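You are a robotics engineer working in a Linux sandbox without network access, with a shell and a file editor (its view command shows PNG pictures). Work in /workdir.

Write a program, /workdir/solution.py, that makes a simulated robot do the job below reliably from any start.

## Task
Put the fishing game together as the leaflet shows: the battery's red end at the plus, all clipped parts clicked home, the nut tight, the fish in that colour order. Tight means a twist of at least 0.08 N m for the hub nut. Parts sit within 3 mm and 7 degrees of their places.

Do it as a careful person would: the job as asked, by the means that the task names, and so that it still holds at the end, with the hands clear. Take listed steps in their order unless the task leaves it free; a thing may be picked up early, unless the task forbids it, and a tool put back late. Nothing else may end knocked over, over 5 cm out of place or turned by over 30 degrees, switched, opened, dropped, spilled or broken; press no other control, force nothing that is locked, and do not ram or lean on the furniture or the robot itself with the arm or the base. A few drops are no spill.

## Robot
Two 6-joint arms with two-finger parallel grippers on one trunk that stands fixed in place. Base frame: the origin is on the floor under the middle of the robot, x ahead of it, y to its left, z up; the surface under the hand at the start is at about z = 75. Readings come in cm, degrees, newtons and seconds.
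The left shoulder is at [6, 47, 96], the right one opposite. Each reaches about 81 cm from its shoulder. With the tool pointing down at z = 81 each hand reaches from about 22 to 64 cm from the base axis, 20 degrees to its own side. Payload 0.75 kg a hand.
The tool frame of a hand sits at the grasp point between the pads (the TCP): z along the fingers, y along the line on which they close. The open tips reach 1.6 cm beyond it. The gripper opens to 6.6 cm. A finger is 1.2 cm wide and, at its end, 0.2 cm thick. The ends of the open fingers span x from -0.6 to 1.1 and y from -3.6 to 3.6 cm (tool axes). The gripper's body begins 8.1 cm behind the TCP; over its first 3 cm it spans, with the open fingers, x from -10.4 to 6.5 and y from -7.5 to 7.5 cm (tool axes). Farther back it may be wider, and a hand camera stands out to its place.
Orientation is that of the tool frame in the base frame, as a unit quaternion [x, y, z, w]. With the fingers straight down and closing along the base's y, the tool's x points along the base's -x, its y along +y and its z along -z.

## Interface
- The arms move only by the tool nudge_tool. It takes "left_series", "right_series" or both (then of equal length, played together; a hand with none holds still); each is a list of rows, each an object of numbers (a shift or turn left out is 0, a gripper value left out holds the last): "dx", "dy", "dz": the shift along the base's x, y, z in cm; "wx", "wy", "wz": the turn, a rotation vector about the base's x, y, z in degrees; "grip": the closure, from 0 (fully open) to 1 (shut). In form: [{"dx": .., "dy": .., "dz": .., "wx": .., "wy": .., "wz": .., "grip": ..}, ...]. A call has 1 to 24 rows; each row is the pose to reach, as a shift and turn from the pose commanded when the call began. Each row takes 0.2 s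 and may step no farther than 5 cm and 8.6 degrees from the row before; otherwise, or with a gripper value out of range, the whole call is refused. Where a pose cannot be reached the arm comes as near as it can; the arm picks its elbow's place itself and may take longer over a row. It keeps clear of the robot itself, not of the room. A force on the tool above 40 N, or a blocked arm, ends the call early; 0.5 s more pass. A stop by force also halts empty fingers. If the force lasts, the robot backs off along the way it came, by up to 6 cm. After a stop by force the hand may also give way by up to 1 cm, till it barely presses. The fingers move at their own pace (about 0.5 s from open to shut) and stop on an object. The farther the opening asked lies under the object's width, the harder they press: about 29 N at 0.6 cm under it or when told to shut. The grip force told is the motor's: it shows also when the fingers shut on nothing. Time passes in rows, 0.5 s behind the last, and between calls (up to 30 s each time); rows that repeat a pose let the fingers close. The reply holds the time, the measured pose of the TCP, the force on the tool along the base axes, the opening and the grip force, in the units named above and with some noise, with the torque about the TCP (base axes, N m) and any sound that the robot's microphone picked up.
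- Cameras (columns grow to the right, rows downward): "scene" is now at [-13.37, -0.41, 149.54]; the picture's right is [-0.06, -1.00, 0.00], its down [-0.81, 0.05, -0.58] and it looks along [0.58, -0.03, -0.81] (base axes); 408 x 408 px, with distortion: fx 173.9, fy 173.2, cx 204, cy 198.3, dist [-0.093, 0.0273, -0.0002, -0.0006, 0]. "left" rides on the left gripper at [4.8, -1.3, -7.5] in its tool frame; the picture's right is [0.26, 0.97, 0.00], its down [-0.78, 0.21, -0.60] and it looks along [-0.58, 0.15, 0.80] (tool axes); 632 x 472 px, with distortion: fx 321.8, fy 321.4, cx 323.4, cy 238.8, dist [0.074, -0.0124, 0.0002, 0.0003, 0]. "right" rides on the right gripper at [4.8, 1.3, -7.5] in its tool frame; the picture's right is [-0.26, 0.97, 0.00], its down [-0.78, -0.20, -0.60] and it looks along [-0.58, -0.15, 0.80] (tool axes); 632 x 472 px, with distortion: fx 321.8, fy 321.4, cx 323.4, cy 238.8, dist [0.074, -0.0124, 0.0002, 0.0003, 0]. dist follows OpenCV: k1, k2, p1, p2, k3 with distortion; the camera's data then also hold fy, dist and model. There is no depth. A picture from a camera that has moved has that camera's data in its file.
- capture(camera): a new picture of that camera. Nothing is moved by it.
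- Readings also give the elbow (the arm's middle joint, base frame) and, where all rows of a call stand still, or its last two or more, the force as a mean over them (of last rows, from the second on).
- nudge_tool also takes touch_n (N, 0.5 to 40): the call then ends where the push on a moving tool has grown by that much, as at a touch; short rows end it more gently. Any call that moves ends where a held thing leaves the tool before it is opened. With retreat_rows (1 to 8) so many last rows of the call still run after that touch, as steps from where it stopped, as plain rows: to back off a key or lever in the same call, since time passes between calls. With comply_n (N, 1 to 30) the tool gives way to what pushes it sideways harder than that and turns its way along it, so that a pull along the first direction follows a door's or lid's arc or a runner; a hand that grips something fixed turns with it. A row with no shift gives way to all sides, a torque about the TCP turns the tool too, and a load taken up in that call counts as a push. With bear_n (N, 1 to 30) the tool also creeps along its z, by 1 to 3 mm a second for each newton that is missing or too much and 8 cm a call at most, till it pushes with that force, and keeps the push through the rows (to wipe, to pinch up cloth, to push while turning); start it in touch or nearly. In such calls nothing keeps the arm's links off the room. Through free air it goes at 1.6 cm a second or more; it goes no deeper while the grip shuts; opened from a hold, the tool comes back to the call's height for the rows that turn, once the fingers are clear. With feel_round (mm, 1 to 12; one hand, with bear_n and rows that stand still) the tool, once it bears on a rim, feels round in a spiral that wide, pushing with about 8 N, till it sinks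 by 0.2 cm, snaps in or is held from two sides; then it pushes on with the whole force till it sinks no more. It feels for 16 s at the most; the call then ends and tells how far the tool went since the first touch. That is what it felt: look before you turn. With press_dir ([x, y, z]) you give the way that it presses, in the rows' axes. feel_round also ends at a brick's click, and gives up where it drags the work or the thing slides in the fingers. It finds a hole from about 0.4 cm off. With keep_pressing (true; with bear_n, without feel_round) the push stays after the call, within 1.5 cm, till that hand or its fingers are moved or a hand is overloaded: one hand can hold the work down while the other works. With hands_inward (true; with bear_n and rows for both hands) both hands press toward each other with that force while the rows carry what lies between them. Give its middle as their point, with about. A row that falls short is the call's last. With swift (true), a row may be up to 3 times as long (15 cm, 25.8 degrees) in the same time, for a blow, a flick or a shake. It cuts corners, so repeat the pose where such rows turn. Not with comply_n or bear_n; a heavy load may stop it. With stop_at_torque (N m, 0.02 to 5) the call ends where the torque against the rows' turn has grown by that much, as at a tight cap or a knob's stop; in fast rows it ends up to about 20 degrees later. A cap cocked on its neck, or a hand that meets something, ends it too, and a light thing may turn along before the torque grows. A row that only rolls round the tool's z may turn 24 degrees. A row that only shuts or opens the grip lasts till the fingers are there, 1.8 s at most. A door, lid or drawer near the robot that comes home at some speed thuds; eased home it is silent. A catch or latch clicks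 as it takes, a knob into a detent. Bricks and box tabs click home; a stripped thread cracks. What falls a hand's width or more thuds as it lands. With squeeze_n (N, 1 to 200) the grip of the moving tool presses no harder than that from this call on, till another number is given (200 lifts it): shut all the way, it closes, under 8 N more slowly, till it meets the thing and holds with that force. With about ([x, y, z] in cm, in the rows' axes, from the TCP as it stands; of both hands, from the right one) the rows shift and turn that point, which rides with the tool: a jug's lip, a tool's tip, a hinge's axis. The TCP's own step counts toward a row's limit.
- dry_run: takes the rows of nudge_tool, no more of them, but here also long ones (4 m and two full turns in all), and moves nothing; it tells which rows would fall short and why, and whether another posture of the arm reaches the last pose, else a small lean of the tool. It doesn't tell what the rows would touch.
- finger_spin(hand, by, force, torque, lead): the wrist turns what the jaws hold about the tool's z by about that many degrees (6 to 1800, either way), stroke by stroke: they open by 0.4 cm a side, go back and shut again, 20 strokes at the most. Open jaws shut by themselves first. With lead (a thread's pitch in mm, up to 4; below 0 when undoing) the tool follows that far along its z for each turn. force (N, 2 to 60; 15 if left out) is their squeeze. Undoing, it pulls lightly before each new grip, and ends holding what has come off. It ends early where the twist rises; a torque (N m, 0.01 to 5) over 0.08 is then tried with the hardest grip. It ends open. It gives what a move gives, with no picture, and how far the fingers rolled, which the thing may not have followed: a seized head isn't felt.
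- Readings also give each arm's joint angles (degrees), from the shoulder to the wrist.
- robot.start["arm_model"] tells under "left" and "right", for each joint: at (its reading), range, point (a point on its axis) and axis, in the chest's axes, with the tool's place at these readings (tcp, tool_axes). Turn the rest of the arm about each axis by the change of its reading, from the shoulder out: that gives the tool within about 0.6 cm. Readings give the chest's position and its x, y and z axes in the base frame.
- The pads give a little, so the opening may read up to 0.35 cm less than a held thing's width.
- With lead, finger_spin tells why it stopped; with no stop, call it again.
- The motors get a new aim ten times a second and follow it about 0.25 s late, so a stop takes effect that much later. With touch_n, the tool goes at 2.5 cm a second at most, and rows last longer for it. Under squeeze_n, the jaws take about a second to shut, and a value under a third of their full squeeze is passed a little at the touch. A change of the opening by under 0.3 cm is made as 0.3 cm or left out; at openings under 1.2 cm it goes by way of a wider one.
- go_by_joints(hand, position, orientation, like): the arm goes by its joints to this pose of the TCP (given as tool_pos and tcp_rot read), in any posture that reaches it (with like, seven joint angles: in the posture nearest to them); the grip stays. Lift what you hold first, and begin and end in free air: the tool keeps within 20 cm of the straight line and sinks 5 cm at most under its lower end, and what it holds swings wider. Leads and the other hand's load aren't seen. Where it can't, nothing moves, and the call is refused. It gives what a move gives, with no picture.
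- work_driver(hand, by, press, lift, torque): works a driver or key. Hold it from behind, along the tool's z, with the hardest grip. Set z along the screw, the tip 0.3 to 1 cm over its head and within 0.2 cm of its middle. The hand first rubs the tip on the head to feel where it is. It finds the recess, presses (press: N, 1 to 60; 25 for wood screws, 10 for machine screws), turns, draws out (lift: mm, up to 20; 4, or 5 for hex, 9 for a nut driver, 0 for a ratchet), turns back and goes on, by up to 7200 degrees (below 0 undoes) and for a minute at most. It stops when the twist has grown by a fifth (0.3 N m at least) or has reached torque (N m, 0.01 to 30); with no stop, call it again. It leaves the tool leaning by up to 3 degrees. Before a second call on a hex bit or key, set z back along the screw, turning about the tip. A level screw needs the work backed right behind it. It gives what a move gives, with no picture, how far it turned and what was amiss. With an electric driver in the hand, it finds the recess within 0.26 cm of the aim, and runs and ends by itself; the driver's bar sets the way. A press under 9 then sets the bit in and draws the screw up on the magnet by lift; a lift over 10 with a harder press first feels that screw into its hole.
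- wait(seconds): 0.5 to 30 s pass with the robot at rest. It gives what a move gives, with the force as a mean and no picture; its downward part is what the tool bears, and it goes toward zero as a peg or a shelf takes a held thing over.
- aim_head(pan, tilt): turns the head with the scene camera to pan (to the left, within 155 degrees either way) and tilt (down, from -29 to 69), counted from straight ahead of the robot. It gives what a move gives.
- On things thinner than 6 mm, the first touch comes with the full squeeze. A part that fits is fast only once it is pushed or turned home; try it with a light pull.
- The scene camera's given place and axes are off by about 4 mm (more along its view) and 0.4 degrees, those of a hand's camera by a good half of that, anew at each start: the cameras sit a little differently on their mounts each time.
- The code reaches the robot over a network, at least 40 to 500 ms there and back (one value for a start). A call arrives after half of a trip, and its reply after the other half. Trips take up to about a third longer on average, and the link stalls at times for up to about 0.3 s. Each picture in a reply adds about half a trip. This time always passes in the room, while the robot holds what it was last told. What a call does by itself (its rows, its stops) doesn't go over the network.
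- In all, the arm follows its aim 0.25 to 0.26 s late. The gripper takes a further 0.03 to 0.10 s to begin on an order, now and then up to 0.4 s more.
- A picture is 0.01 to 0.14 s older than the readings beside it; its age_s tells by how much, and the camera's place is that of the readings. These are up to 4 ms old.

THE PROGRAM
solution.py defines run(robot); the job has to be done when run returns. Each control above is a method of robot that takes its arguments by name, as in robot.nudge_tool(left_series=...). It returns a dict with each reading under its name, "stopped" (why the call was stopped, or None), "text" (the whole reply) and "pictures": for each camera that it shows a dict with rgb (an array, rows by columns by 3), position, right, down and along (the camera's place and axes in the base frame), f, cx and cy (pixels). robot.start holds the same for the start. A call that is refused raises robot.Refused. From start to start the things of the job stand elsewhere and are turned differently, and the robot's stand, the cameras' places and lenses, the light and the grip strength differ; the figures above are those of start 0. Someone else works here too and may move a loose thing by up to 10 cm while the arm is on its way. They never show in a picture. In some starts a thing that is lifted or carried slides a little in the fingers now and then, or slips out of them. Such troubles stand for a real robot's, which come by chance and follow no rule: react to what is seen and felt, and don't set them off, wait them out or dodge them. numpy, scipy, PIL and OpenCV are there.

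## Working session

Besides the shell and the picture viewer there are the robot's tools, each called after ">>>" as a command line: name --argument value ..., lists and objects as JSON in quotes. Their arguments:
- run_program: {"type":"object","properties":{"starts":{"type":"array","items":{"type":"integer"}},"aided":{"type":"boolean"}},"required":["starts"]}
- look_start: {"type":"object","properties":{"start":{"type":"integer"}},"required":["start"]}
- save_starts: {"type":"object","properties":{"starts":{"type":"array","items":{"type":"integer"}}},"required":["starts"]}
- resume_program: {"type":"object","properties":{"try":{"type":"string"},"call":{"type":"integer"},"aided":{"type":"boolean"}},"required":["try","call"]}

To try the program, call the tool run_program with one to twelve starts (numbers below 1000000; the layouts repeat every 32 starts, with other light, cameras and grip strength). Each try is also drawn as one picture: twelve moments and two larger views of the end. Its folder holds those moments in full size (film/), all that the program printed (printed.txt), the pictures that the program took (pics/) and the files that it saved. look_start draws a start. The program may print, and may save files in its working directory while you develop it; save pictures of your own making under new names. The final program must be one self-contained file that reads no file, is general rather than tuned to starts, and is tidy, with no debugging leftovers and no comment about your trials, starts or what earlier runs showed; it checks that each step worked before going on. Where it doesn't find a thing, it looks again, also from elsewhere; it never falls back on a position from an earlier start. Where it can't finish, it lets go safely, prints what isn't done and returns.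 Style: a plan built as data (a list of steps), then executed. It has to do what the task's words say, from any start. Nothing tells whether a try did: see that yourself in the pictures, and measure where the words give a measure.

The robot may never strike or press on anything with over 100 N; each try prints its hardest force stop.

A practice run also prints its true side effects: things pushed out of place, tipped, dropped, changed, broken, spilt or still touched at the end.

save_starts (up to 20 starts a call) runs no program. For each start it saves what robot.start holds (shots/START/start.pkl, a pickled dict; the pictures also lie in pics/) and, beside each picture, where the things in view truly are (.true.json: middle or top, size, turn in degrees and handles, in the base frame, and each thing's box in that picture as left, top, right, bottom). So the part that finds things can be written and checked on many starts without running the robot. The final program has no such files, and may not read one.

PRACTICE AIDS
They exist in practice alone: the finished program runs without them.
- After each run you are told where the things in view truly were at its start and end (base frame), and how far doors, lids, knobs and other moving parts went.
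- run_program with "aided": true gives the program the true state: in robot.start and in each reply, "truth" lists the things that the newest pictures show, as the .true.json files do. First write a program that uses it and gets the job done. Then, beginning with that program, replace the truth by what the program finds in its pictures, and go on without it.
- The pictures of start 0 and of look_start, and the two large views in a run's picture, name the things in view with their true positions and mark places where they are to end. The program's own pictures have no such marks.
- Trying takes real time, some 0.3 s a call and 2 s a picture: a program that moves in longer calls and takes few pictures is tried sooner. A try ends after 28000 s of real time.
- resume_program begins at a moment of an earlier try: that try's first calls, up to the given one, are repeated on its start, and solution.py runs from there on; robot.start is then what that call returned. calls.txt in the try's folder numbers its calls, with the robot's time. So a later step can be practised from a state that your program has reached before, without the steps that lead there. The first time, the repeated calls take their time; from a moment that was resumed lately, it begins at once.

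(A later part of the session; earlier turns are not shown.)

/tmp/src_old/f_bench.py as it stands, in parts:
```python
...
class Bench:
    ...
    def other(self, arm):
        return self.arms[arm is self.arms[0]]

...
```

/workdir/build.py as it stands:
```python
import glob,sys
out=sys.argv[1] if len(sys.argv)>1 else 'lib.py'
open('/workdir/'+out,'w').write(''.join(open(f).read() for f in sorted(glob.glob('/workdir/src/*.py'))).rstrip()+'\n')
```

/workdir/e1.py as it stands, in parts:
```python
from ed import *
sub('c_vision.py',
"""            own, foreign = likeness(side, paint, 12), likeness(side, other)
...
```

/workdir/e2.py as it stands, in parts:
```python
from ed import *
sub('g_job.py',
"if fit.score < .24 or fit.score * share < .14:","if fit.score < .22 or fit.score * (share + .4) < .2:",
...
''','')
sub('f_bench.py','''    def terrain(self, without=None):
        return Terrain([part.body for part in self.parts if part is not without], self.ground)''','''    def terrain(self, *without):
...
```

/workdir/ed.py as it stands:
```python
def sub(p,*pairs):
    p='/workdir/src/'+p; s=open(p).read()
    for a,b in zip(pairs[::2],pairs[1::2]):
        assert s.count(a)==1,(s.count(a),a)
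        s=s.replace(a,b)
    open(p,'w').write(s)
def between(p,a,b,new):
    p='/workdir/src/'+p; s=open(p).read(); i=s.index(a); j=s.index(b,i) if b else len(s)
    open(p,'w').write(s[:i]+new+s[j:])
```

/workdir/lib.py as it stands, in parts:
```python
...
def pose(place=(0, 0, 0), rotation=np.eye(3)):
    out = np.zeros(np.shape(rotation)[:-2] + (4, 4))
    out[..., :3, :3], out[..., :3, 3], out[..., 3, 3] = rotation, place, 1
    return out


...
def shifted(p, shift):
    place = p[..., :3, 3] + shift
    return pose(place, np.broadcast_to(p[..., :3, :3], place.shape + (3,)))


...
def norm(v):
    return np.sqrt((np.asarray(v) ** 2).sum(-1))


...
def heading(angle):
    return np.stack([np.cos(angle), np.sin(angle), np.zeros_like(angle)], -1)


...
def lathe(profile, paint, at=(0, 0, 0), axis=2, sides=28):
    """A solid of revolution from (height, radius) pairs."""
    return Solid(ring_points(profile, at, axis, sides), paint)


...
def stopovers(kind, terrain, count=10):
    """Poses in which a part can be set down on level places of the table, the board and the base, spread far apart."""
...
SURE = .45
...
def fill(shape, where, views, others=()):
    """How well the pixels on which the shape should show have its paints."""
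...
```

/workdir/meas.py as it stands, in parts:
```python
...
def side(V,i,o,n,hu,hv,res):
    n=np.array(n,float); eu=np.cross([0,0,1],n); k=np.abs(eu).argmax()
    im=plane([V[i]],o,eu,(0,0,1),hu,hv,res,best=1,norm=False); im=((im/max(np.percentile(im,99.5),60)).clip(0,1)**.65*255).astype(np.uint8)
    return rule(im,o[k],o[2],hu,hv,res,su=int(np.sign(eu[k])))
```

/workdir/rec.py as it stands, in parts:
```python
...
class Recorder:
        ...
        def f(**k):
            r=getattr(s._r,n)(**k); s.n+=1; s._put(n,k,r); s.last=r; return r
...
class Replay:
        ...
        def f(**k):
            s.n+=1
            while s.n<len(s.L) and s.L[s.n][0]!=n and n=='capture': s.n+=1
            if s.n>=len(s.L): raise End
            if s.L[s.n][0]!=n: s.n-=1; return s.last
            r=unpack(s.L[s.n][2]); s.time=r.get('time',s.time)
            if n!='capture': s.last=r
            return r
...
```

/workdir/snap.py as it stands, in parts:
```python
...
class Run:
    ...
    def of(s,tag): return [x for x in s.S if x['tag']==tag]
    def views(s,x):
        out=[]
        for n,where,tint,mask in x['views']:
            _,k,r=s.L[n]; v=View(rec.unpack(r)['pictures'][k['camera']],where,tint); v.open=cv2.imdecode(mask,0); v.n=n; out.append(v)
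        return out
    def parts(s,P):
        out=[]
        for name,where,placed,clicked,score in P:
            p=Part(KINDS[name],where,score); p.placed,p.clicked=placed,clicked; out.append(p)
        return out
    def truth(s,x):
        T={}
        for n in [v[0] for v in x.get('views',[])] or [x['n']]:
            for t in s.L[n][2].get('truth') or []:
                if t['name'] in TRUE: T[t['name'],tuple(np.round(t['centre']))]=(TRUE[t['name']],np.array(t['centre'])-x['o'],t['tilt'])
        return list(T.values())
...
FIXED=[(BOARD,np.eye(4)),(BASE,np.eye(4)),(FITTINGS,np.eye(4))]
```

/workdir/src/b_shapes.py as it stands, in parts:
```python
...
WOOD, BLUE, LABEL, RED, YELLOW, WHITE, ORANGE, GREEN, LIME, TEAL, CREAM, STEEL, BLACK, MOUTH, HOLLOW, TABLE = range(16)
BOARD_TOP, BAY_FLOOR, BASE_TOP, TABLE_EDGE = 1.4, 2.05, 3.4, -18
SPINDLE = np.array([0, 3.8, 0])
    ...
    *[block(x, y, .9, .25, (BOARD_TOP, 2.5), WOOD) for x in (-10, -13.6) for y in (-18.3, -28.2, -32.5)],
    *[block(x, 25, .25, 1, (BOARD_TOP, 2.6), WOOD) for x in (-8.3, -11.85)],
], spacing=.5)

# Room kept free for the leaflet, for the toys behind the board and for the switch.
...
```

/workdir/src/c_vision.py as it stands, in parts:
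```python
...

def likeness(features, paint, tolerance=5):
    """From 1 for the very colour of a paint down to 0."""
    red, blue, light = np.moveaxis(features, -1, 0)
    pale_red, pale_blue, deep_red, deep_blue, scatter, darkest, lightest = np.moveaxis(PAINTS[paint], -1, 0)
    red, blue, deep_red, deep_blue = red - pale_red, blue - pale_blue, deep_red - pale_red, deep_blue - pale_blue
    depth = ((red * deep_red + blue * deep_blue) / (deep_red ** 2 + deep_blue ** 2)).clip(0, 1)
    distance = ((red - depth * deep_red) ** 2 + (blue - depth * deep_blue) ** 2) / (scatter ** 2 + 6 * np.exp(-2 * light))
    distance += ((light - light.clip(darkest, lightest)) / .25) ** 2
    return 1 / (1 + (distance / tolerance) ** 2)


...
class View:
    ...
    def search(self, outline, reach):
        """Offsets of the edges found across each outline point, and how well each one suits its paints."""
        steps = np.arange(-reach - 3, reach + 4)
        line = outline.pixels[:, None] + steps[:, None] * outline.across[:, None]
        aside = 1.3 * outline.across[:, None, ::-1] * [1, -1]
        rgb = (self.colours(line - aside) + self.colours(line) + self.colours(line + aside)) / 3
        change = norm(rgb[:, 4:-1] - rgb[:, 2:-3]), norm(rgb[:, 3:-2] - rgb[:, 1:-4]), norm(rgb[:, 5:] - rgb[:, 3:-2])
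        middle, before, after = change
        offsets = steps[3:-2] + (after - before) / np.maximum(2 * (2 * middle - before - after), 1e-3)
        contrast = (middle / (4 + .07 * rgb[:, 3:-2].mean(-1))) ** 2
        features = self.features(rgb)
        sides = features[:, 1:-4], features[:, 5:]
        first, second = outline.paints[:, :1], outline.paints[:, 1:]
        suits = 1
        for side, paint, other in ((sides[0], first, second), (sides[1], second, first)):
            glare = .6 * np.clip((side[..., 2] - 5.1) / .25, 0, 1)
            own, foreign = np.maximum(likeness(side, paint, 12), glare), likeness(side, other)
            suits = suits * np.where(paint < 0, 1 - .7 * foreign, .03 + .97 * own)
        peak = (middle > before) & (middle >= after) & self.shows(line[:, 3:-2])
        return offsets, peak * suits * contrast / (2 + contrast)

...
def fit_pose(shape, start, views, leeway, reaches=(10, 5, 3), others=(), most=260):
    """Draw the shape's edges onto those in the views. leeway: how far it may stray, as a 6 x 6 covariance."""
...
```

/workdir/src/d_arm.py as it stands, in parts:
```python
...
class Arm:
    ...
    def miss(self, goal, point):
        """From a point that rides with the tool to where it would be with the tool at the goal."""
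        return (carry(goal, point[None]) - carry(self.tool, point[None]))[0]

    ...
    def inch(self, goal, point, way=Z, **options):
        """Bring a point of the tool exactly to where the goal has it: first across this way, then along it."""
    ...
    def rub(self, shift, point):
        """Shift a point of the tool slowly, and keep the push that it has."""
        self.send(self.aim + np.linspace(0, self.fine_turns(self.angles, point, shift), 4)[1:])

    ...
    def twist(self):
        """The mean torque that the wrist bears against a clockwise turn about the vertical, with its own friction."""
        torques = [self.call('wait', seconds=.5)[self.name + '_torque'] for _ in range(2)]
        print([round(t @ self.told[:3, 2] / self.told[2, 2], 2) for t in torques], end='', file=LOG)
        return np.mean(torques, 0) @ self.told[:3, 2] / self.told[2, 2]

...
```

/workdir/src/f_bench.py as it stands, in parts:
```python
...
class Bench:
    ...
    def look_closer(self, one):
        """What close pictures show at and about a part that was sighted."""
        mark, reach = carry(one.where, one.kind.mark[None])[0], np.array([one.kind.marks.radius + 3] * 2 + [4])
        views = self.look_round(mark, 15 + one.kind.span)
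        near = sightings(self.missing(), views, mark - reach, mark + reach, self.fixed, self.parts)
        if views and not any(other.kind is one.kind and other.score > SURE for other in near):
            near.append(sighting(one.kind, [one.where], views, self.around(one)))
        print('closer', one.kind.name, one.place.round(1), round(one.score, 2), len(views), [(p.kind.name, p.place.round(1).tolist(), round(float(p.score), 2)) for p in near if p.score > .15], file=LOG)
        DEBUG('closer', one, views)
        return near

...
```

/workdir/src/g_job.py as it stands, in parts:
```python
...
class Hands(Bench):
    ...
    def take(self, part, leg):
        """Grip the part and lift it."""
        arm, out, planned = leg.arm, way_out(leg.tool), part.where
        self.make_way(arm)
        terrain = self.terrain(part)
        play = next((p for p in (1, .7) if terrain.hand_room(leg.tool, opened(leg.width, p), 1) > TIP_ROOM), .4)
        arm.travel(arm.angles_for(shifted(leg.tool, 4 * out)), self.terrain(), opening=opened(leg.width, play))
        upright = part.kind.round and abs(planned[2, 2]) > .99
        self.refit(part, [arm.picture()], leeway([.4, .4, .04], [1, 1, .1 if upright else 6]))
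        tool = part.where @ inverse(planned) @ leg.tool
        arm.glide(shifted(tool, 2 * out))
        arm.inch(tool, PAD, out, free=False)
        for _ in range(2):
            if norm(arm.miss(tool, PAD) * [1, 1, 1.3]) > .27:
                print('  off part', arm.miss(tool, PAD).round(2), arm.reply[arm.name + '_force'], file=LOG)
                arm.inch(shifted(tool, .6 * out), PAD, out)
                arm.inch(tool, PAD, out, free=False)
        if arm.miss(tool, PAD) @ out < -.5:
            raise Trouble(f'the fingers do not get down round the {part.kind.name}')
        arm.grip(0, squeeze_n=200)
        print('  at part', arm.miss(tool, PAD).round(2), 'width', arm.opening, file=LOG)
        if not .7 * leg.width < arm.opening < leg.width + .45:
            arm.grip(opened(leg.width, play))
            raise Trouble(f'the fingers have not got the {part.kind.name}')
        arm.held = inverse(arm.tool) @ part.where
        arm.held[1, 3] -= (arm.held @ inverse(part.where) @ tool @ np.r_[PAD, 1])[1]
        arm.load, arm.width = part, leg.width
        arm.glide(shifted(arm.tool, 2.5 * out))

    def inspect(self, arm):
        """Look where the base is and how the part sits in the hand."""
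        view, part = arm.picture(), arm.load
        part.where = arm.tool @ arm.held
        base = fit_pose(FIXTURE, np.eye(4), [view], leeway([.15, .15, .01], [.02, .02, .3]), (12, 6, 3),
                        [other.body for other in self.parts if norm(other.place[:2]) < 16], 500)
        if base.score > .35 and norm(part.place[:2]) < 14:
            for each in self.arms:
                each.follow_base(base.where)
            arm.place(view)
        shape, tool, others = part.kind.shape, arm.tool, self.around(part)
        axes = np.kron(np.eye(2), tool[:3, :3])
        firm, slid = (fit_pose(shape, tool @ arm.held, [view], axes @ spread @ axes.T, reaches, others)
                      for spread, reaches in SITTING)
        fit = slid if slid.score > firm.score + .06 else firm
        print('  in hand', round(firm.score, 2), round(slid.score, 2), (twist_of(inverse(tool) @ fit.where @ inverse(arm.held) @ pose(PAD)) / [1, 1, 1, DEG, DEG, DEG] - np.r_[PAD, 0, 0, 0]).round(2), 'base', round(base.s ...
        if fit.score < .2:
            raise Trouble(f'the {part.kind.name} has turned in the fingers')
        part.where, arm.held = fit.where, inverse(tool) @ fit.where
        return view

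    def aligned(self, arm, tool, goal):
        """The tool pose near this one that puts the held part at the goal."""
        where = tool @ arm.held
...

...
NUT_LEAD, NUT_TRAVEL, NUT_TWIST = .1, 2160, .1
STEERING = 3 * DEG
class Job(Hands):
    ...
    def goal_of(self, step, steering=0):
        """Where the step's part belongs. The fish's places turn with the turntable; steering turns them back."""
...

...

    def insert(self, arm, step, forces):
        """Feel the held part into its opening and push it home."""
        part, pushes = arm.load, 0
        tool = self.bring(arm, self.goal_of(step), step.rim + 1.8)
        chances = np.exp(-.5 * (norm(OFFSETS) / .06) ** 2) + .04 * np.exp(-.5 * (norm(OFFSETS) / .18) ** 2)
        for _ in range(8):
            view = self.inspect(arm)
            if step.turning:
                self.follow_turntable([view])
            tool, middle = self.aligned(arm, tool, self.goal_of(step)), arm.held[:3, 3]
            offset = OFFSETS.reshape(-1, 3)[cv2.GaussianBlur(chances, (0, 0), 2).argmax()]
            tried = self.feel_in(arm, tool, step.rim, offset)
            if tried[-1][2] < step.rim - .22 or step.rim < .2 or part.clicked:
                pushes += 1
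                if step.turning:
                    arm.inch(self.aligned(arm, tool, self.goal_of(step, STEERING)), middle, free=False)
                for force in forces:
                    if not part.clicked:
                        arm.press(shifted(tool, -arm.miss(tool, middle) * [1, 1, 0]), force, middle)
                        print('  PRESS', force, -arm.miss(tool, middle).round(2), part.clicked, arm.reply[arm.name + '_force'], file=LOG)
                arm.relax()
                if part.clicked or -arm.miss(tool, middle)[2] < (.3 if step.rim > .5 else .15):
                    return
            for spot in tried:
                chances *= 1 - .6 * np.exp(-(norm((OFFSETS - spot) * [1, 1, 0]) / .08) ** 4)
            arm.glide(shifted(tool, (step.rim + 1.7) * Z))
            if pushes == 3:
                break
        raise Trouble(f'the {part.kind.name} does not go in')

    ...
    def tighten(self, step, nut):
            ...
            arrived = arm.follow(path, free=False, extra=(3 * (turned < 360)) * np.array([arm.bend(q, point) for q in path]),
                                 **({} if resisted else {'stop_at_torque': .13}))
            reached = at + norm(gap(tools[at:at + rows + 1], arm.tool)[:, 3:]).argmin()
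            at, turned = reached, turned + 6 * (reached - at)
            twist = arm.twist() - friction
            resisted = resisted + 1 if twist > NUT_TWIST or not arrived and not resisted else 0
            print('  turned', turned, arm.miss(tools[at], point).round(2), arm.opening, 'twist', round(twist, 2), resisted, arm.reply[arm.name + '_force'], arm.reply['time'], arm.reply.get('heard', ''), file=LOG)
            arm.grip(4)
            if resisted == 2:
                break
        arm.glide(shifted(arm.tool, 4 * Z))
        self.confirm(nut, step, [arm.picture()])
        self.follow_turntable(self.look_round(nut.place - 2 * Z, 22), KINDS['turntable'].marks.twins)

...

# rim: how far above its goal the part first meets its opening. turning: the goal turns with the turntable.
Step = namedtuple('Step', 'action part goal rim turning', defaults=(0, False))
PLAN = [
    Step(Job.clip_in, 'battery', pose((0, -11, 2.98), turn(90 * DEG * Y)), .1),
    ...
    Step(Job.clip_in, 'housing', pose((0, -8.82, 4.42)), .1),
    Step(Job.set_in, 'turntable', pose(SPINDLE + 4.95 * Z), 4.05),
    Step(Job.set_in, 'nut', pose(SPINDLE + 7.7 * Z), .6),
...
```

```bash
cd /workdir; python3 - <<'EOF'
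import cv2,numpy as np
a=cv2.imread('runs/033_start1/shots0.png'); b=cv2.imread('runs/033_start50/shots1.png')
cv2.imwrite('v/o1.png',np.r_[a[:600],b[200:400]])
EOF
grep -n "nut" runs/033_start1/log.txt | sed -n 4,30p | cut -c1-200
```

```text
6:closer nut [-13.7  -2.    2.9] 0.24 3 []
10:  missing ['nut']
11:closer nut [-16.4  14.2   1.2] 0.55 3 [('nut', [-16.4, 14.2, 1.1], 0.26), ('nut', [-16.4, 14.2, 1.1], 0.28)]
15:  stock nut [-16.42  14.25   1.14] 36 0.28
57:===== nut 0 558.2 587.9
58:leg nut left cost 0.1 1.5 tilt 6 None
59:  refit nut 0.54 0.54 0.33 [-0.02  0.    0.  ] [-16.44  14.25   1.14] 0 #33 true [-16.5, 14.3, 1.1] t35
64:  refit nut 0.64 0.63 0.82 [-0.04  0.02  0.03] [-0.04  3.82  7.73] 1 #35 true [0.0, 3.8, 7.7] t0
65:===== nut 0 558.2 625.6
81:  refit nut 0.57 0.57 0.83 [-0.01  0.02  0.03] [-0.01  3.82  7.13] 1 #36 true [0.0, 3.8, 7.1] t0
```

View /workdir/v/o1.png

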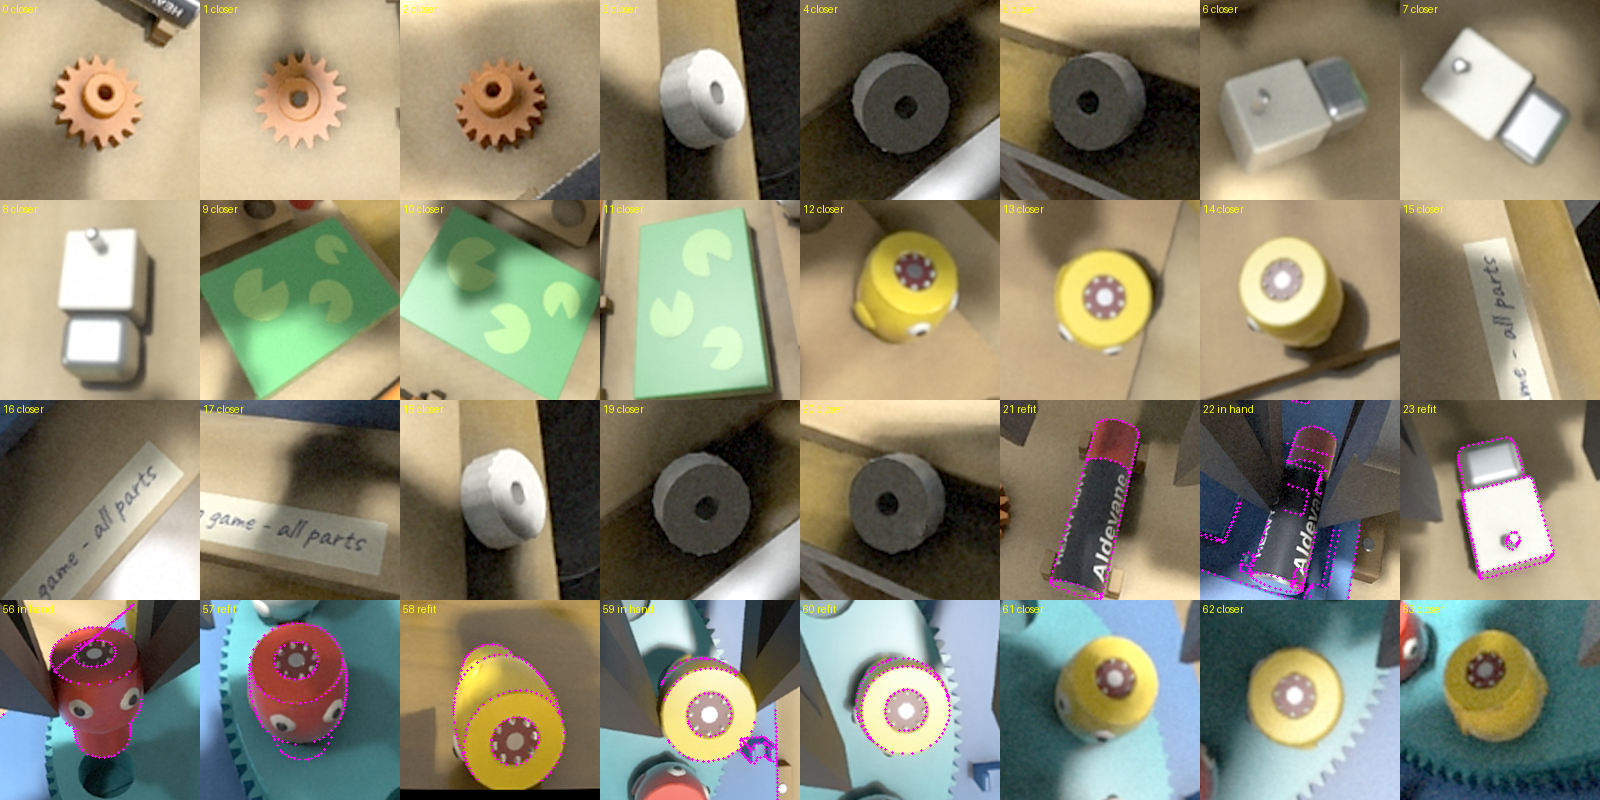

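```bash
cd /workdir; cat > t39.py <<'EOF'
"""re-run recorded refits: score at the right place, and at wrong places"""
from snap import *
import glob
rows=[]; rng=np.random.default_rng(1)
for r in sys.argv[1:]:
    R=Run(r)
    for x in R.of('refit'):
        P=R.parts(x['parts']); p=P[x['part']]; V=R.views(x); others=FIXED+[o.body for o in P if o is not p and norm(o.place-p.place)<14]
        T=[t for t in R.truth(x) if t[0]==p.kind.name]
        if not T or p.kind.span>4: continue
        out=[]
        for w in (p.where,shifted(p.where,heading(np.array(rng.uniform(0,7)))*rng.uniform(2,4))):
            near,far=(fit_pose(p.kind.shape,w,V,x['args'][0],re,others) for re in((14,7,4,3),(36,16,7,4,3))); f=far if far.score>near.score+.06 else near
            e=min(norm(t[1]-f.where[:3,3]) for t in T); rows.append((round(f.score,2),round(float(fill(p.kind.shape,f.where,V,others)),2),round(e,2),p.kind.name,r,x['n']))
good=sorted(r for r in rows if r[2]<.45); bad=sorted(r for r in rows if r[2]>=.45)
print(len(good),'mean',np.mean([r[0] for r in good]).round(3),'err',np.mean([r[2] for r in good]).round(3)); [print('  ',r) for r in good[:8]]
print(len(bad)); [print('  ',r) for r in bad[-6:]]
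EOF
python3 t39.py 033_start50 033_start1 032_start18 032_start0 | sed 's/np.float64//g'
cat > e3.py <<'EOF'
from ed import *
sub('c_vision.py',
'''def likeness(features, paint, tolerance=5):
    """From 1 for the very colour of a paint down to 0."""
''','''def likeness(features, paint, tolerance=5, any_light=False):
    """From 1 for the very colour of a paint down to 0. any_light: it may lie in deep shade or be bleached by glare."""
''',
"""    red, blue, deep_red, deep_blue = red""","""    if any_light:
        unbleached = np.clip((5.4 - light) / .6, 0, 1)
        pale_red, pale_blue, darkest, lightest = pale_red * unbleached, pale_blue * unbleached, darkest - .8, 5.6
    red, blue, deep_red, deep_blue = red""",
"""            glare = .6 * np.clip((side[..., 2] - 5.1) / .25, 0, 1)
            own, foreign = np.maximum(likeness(side, paint, 12), glare), likeness(side, other)
""","""            own, foreign = likeness(side, paint, 12, True), likeness(side, other)
""")
EOF
python3 e3.py; python3 build.py;  python3 t39.py 033_start50 033_start1 032_start18 032_start0 | sed 's/np.float64//g'
```

```text
128 mean 0.53 err 0.101
   (0.2, 0.28, (0.07), 'yellow fish', '033_start50', 574)
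   (0.31, 0.78, (0.1), 'yellow fish', '033_start50', 494)
   (0.34, 0.67, (0.05), 'yellow fish', '032_start18', 724)
   (0.35, 0.5, (0.14), 'yellow fish', '033_start1', 786)
   (0.36, 0.5, (0.07), 'yellow fish', '033_start50', 651)
   (0.37, 0.8, (0.14), 'yellow fish', '032_start18', 631)
   (0.38, 0.2, (0.16), 'nut', '032_start0', 329)
   (0.38, 0.55, (0.09), 'motor', '032_start18', 174)
128
   (0.15, 0.01, (2.57), 'cog', '033_start50', 160)
   (0.15, 0.26, (2.39), 'motor', '032_start18', 144)
   (0.19, 0.0, (2.45), 'motor', '033_start1', 195)
   (0.22, 0.61, (3.68), 'yellow fish', '033_start50', 494)
   (0.25, 0.41, (1.17), 'nut', '032_start0', 329)
   (0.31, 0.25, (4.0), 'red fish', '033_start1', 786)
127 mean 0.56 err 0.103
   (0.36, 0.78, (0.1), 'yellow fish', '033_start50', 494)
   (0.38, 0.55, (0.09), 'motor', '032_start18', 174)
   (0.39, 0.2, (0.16), 'nut', '032_start0', 329)
   (0.39, 0.67, (0.06), 'yellow fish', '032_start18', 724)
   (0.4, 0.19, (0.16), 'nut', '032_start0', 313)
   (0.4, 0.8, (0.14), 'yellow fish', '032_start18', 631)
   (0.41, 0.18, (0.17), 'nut', '032_start0', 361)
   (0.41, 0.18, (0.18), 'nut', '032_start0', 297)
129
   (0.15, 0.06, (2.83), 'motor', '032_start18', 174)
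   (0.15, 0.26, (2.39), 'motor', '032_start18', 144)
   (0.22, 0.61, (3.62), 'yellow fish', '033_start50', 494)
   (0.26, 0.41, (1.17), 'nut', '032_start0', 329)
   (0.51, 0.25, (4.0), 'red fish', '033_start1', 786)
   (0.54, 0.3, (3.86), 'red fish', '033_start50', 651)
```

```bash
cd /workdir; cat > e4.py <<'EOF'
from ed import *
sub('b_shapes.py',"""for x in (-8.3, -11.85)],
""","""for x in (-8.3, -11.85)],
    lathe([(BOARD_TOP, .34), (2.55, .34)], WOOD, (4, 25.5, 0), sides=12),
""")
sub('f_bench.py',"""        print('closer',""","""        for other in near:
            if other.kind is one.kind and one.score > SURE and norm(other.place - one.place) < .6:
                other.score = max(other.score, (other.score + one.score) / 2)
        print('closer',""")
sub('g_job.py',
"arm.load, arm.width = part, leg.width","arm.load, arm.width, arm.source = part, leg.width, part.where",
"""                    here = arm.tool @ arm.held
                    stops = list(stopovers(part.kind, terrain)) or [here]
""","""                    stops = list(stopovers(part.kind, terrain)) or [arm.source]
""",
"""                if step.turning:
                    arm.inch(self.aligned(arm, tool, self.goal_of(step, STEERING)), middle, free=False)
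""","""                if step.rim > 1:
                    self.sink(arm, step, self.aligned(arm, tool, self.goal_of(step, STEERING)))
""",
"""    def insert(self""","""    def sink(self, arm, step, tool):
        \"\"\"Lower a part that has entered its opening, and keep it away from the neighbour that it might land on.\"\"\"
        middle = arm.held[:3, 3]
        arm.inch(shifted(tool, step.aside), middle, free=False)
        for _ in range(4 * any(step.aside)):
            print('  SINK', -arm.miss(tool, middle).round(2), file=LOG)
            if -arm.miss(tool, middle)[2] > .4:
                arm.rub(step.aside, middle)

    def insert(self""",
"if resisted == 2:","if resisted == (2 if turned > NUT_TRAVEL - 100 else 4):",
"""# rim: how far above its goal the part first meets its opening. turning: the goal turns with the turntable.
Step = namedtuple('Step', 'action part goal rim turning', defaults=(0, False))""",
"""# rim: how far above its goal the part first meets its opening. turning: the goal turns with the turntable.
# aside: the shift that keeps it off its neighbour on the way down.
Step = namedtuple('Step', 'action part goal rim turning aside', defaults=(0, False, 0 * Y))""",
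"pose(SPINDLE + 4.95 * Z), 4.05),","pose(SPINDLE + 4.95 * Z), 4.05, aside=.12 * Y),")
sub('d_arm.py',"print([round(t @ self.told[:3, 2] / self.told[2, 2], 2) for","print([round(float(t @ self.told[:3, 2] / self.told[2, 2]), 2) for")
EOF
python3 e4.py; python3 build.py; cat t32.py; time python3 t32.py 033_start1 033_start32 2>&1 | tail -30 | cut -c1-250
```

```text
"""re-run the recorded sightings() calls: t32.py RUN [max]"""
from snap import *
for name in sys.argv[1:]:
    r=Run(name); done=set()
    for x in r.of('sight'):
        key=(len(x['views']),tuple(np.round(x['low']/3)))
        if key in done: continue
        done.add(key)
        V=r.views(x); W=[KINDS[k] for k in x['wanted']]; K=r.parts(x['known']); T=r.truth(x); t0=time.process_time()
        F=pick(sightings(W,V,x['low'],x['high'],FIXED,K),W,K,.15); out=[]
        for p in F:
            C=[t for t in T if t[0]==p.kind.name] or [('',np.ones(3)*99,0)]; t=min(C,key=lambda t:norm(t[1]-p.place)); d=norm(t[1]-p.place); tilt=angle_between(p.where[:3,2],Z)/DEG
            dt=abs(tilt-t[2]) if p.kind.name not in('rod','battery') else abs(tilt-90)
            if d>.22 or dt>5 or p.score<.42 or len(V)<5: out.append(f"{'BAD ' if d>.22 or dt>5 else ''}{p.kind.name} {p.score:.2f} d{d:.2f} {tilt:.0f}/{t[2]}"+(f' {p.place.round(1)}' if d>1 else ''))
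        miss=list(W)
        for p in F: miss.remove(p.kind)
        miss=[k.name for k in miss if any(t[0]==k.name and (t[1]>x['low']).all() and (t[1]<x['high']).all() and min([9]+[norm(t[1]-q.place) for q in K+F])>1 for t in T)]
        print(name,x['n'],len(V),f'{time.process_time()-t0:.0f}s',out,'MISSED' if miss else '',miss or '')
033_start1 65 30 12s []  
033_start1 71 3 2s ['cog 0.62 d0.04 1/0', 'BAD nut 0.18 d12.92 101/36 [-15.7  27.1   2.9]']  
033_start1 78 3 1s [] MISSED ['nut']
033_start1 85 3 2s ['motor 0.60 d0.02 1/0']  
033_start1 91 3 1s ['housing 0.48 d0.11 1/0']  
033_start1 97 3 1s ['yellow fish 0.41 d0.06 1/0']  
033_start1 104 3 1s []  
033_start32 65 30 11s []  
033_start32 71 3 0s ['cog 0.63 d0.08 0/0']  
033_start32 78 3 2s ['motor 0.50 d0.09 141/140']  
033_start32 85 3 0s ['nut 0.48 d0.11 89/90']  
033_start32 91 3 1s ['battery 0.48 d0.06 88/0']  
033_start32 98 3 1s ['yellow fish 0.43 d0.06 0/0']  
real	0m37.122s
user	0m36.755s
sys	0m0.356s
```

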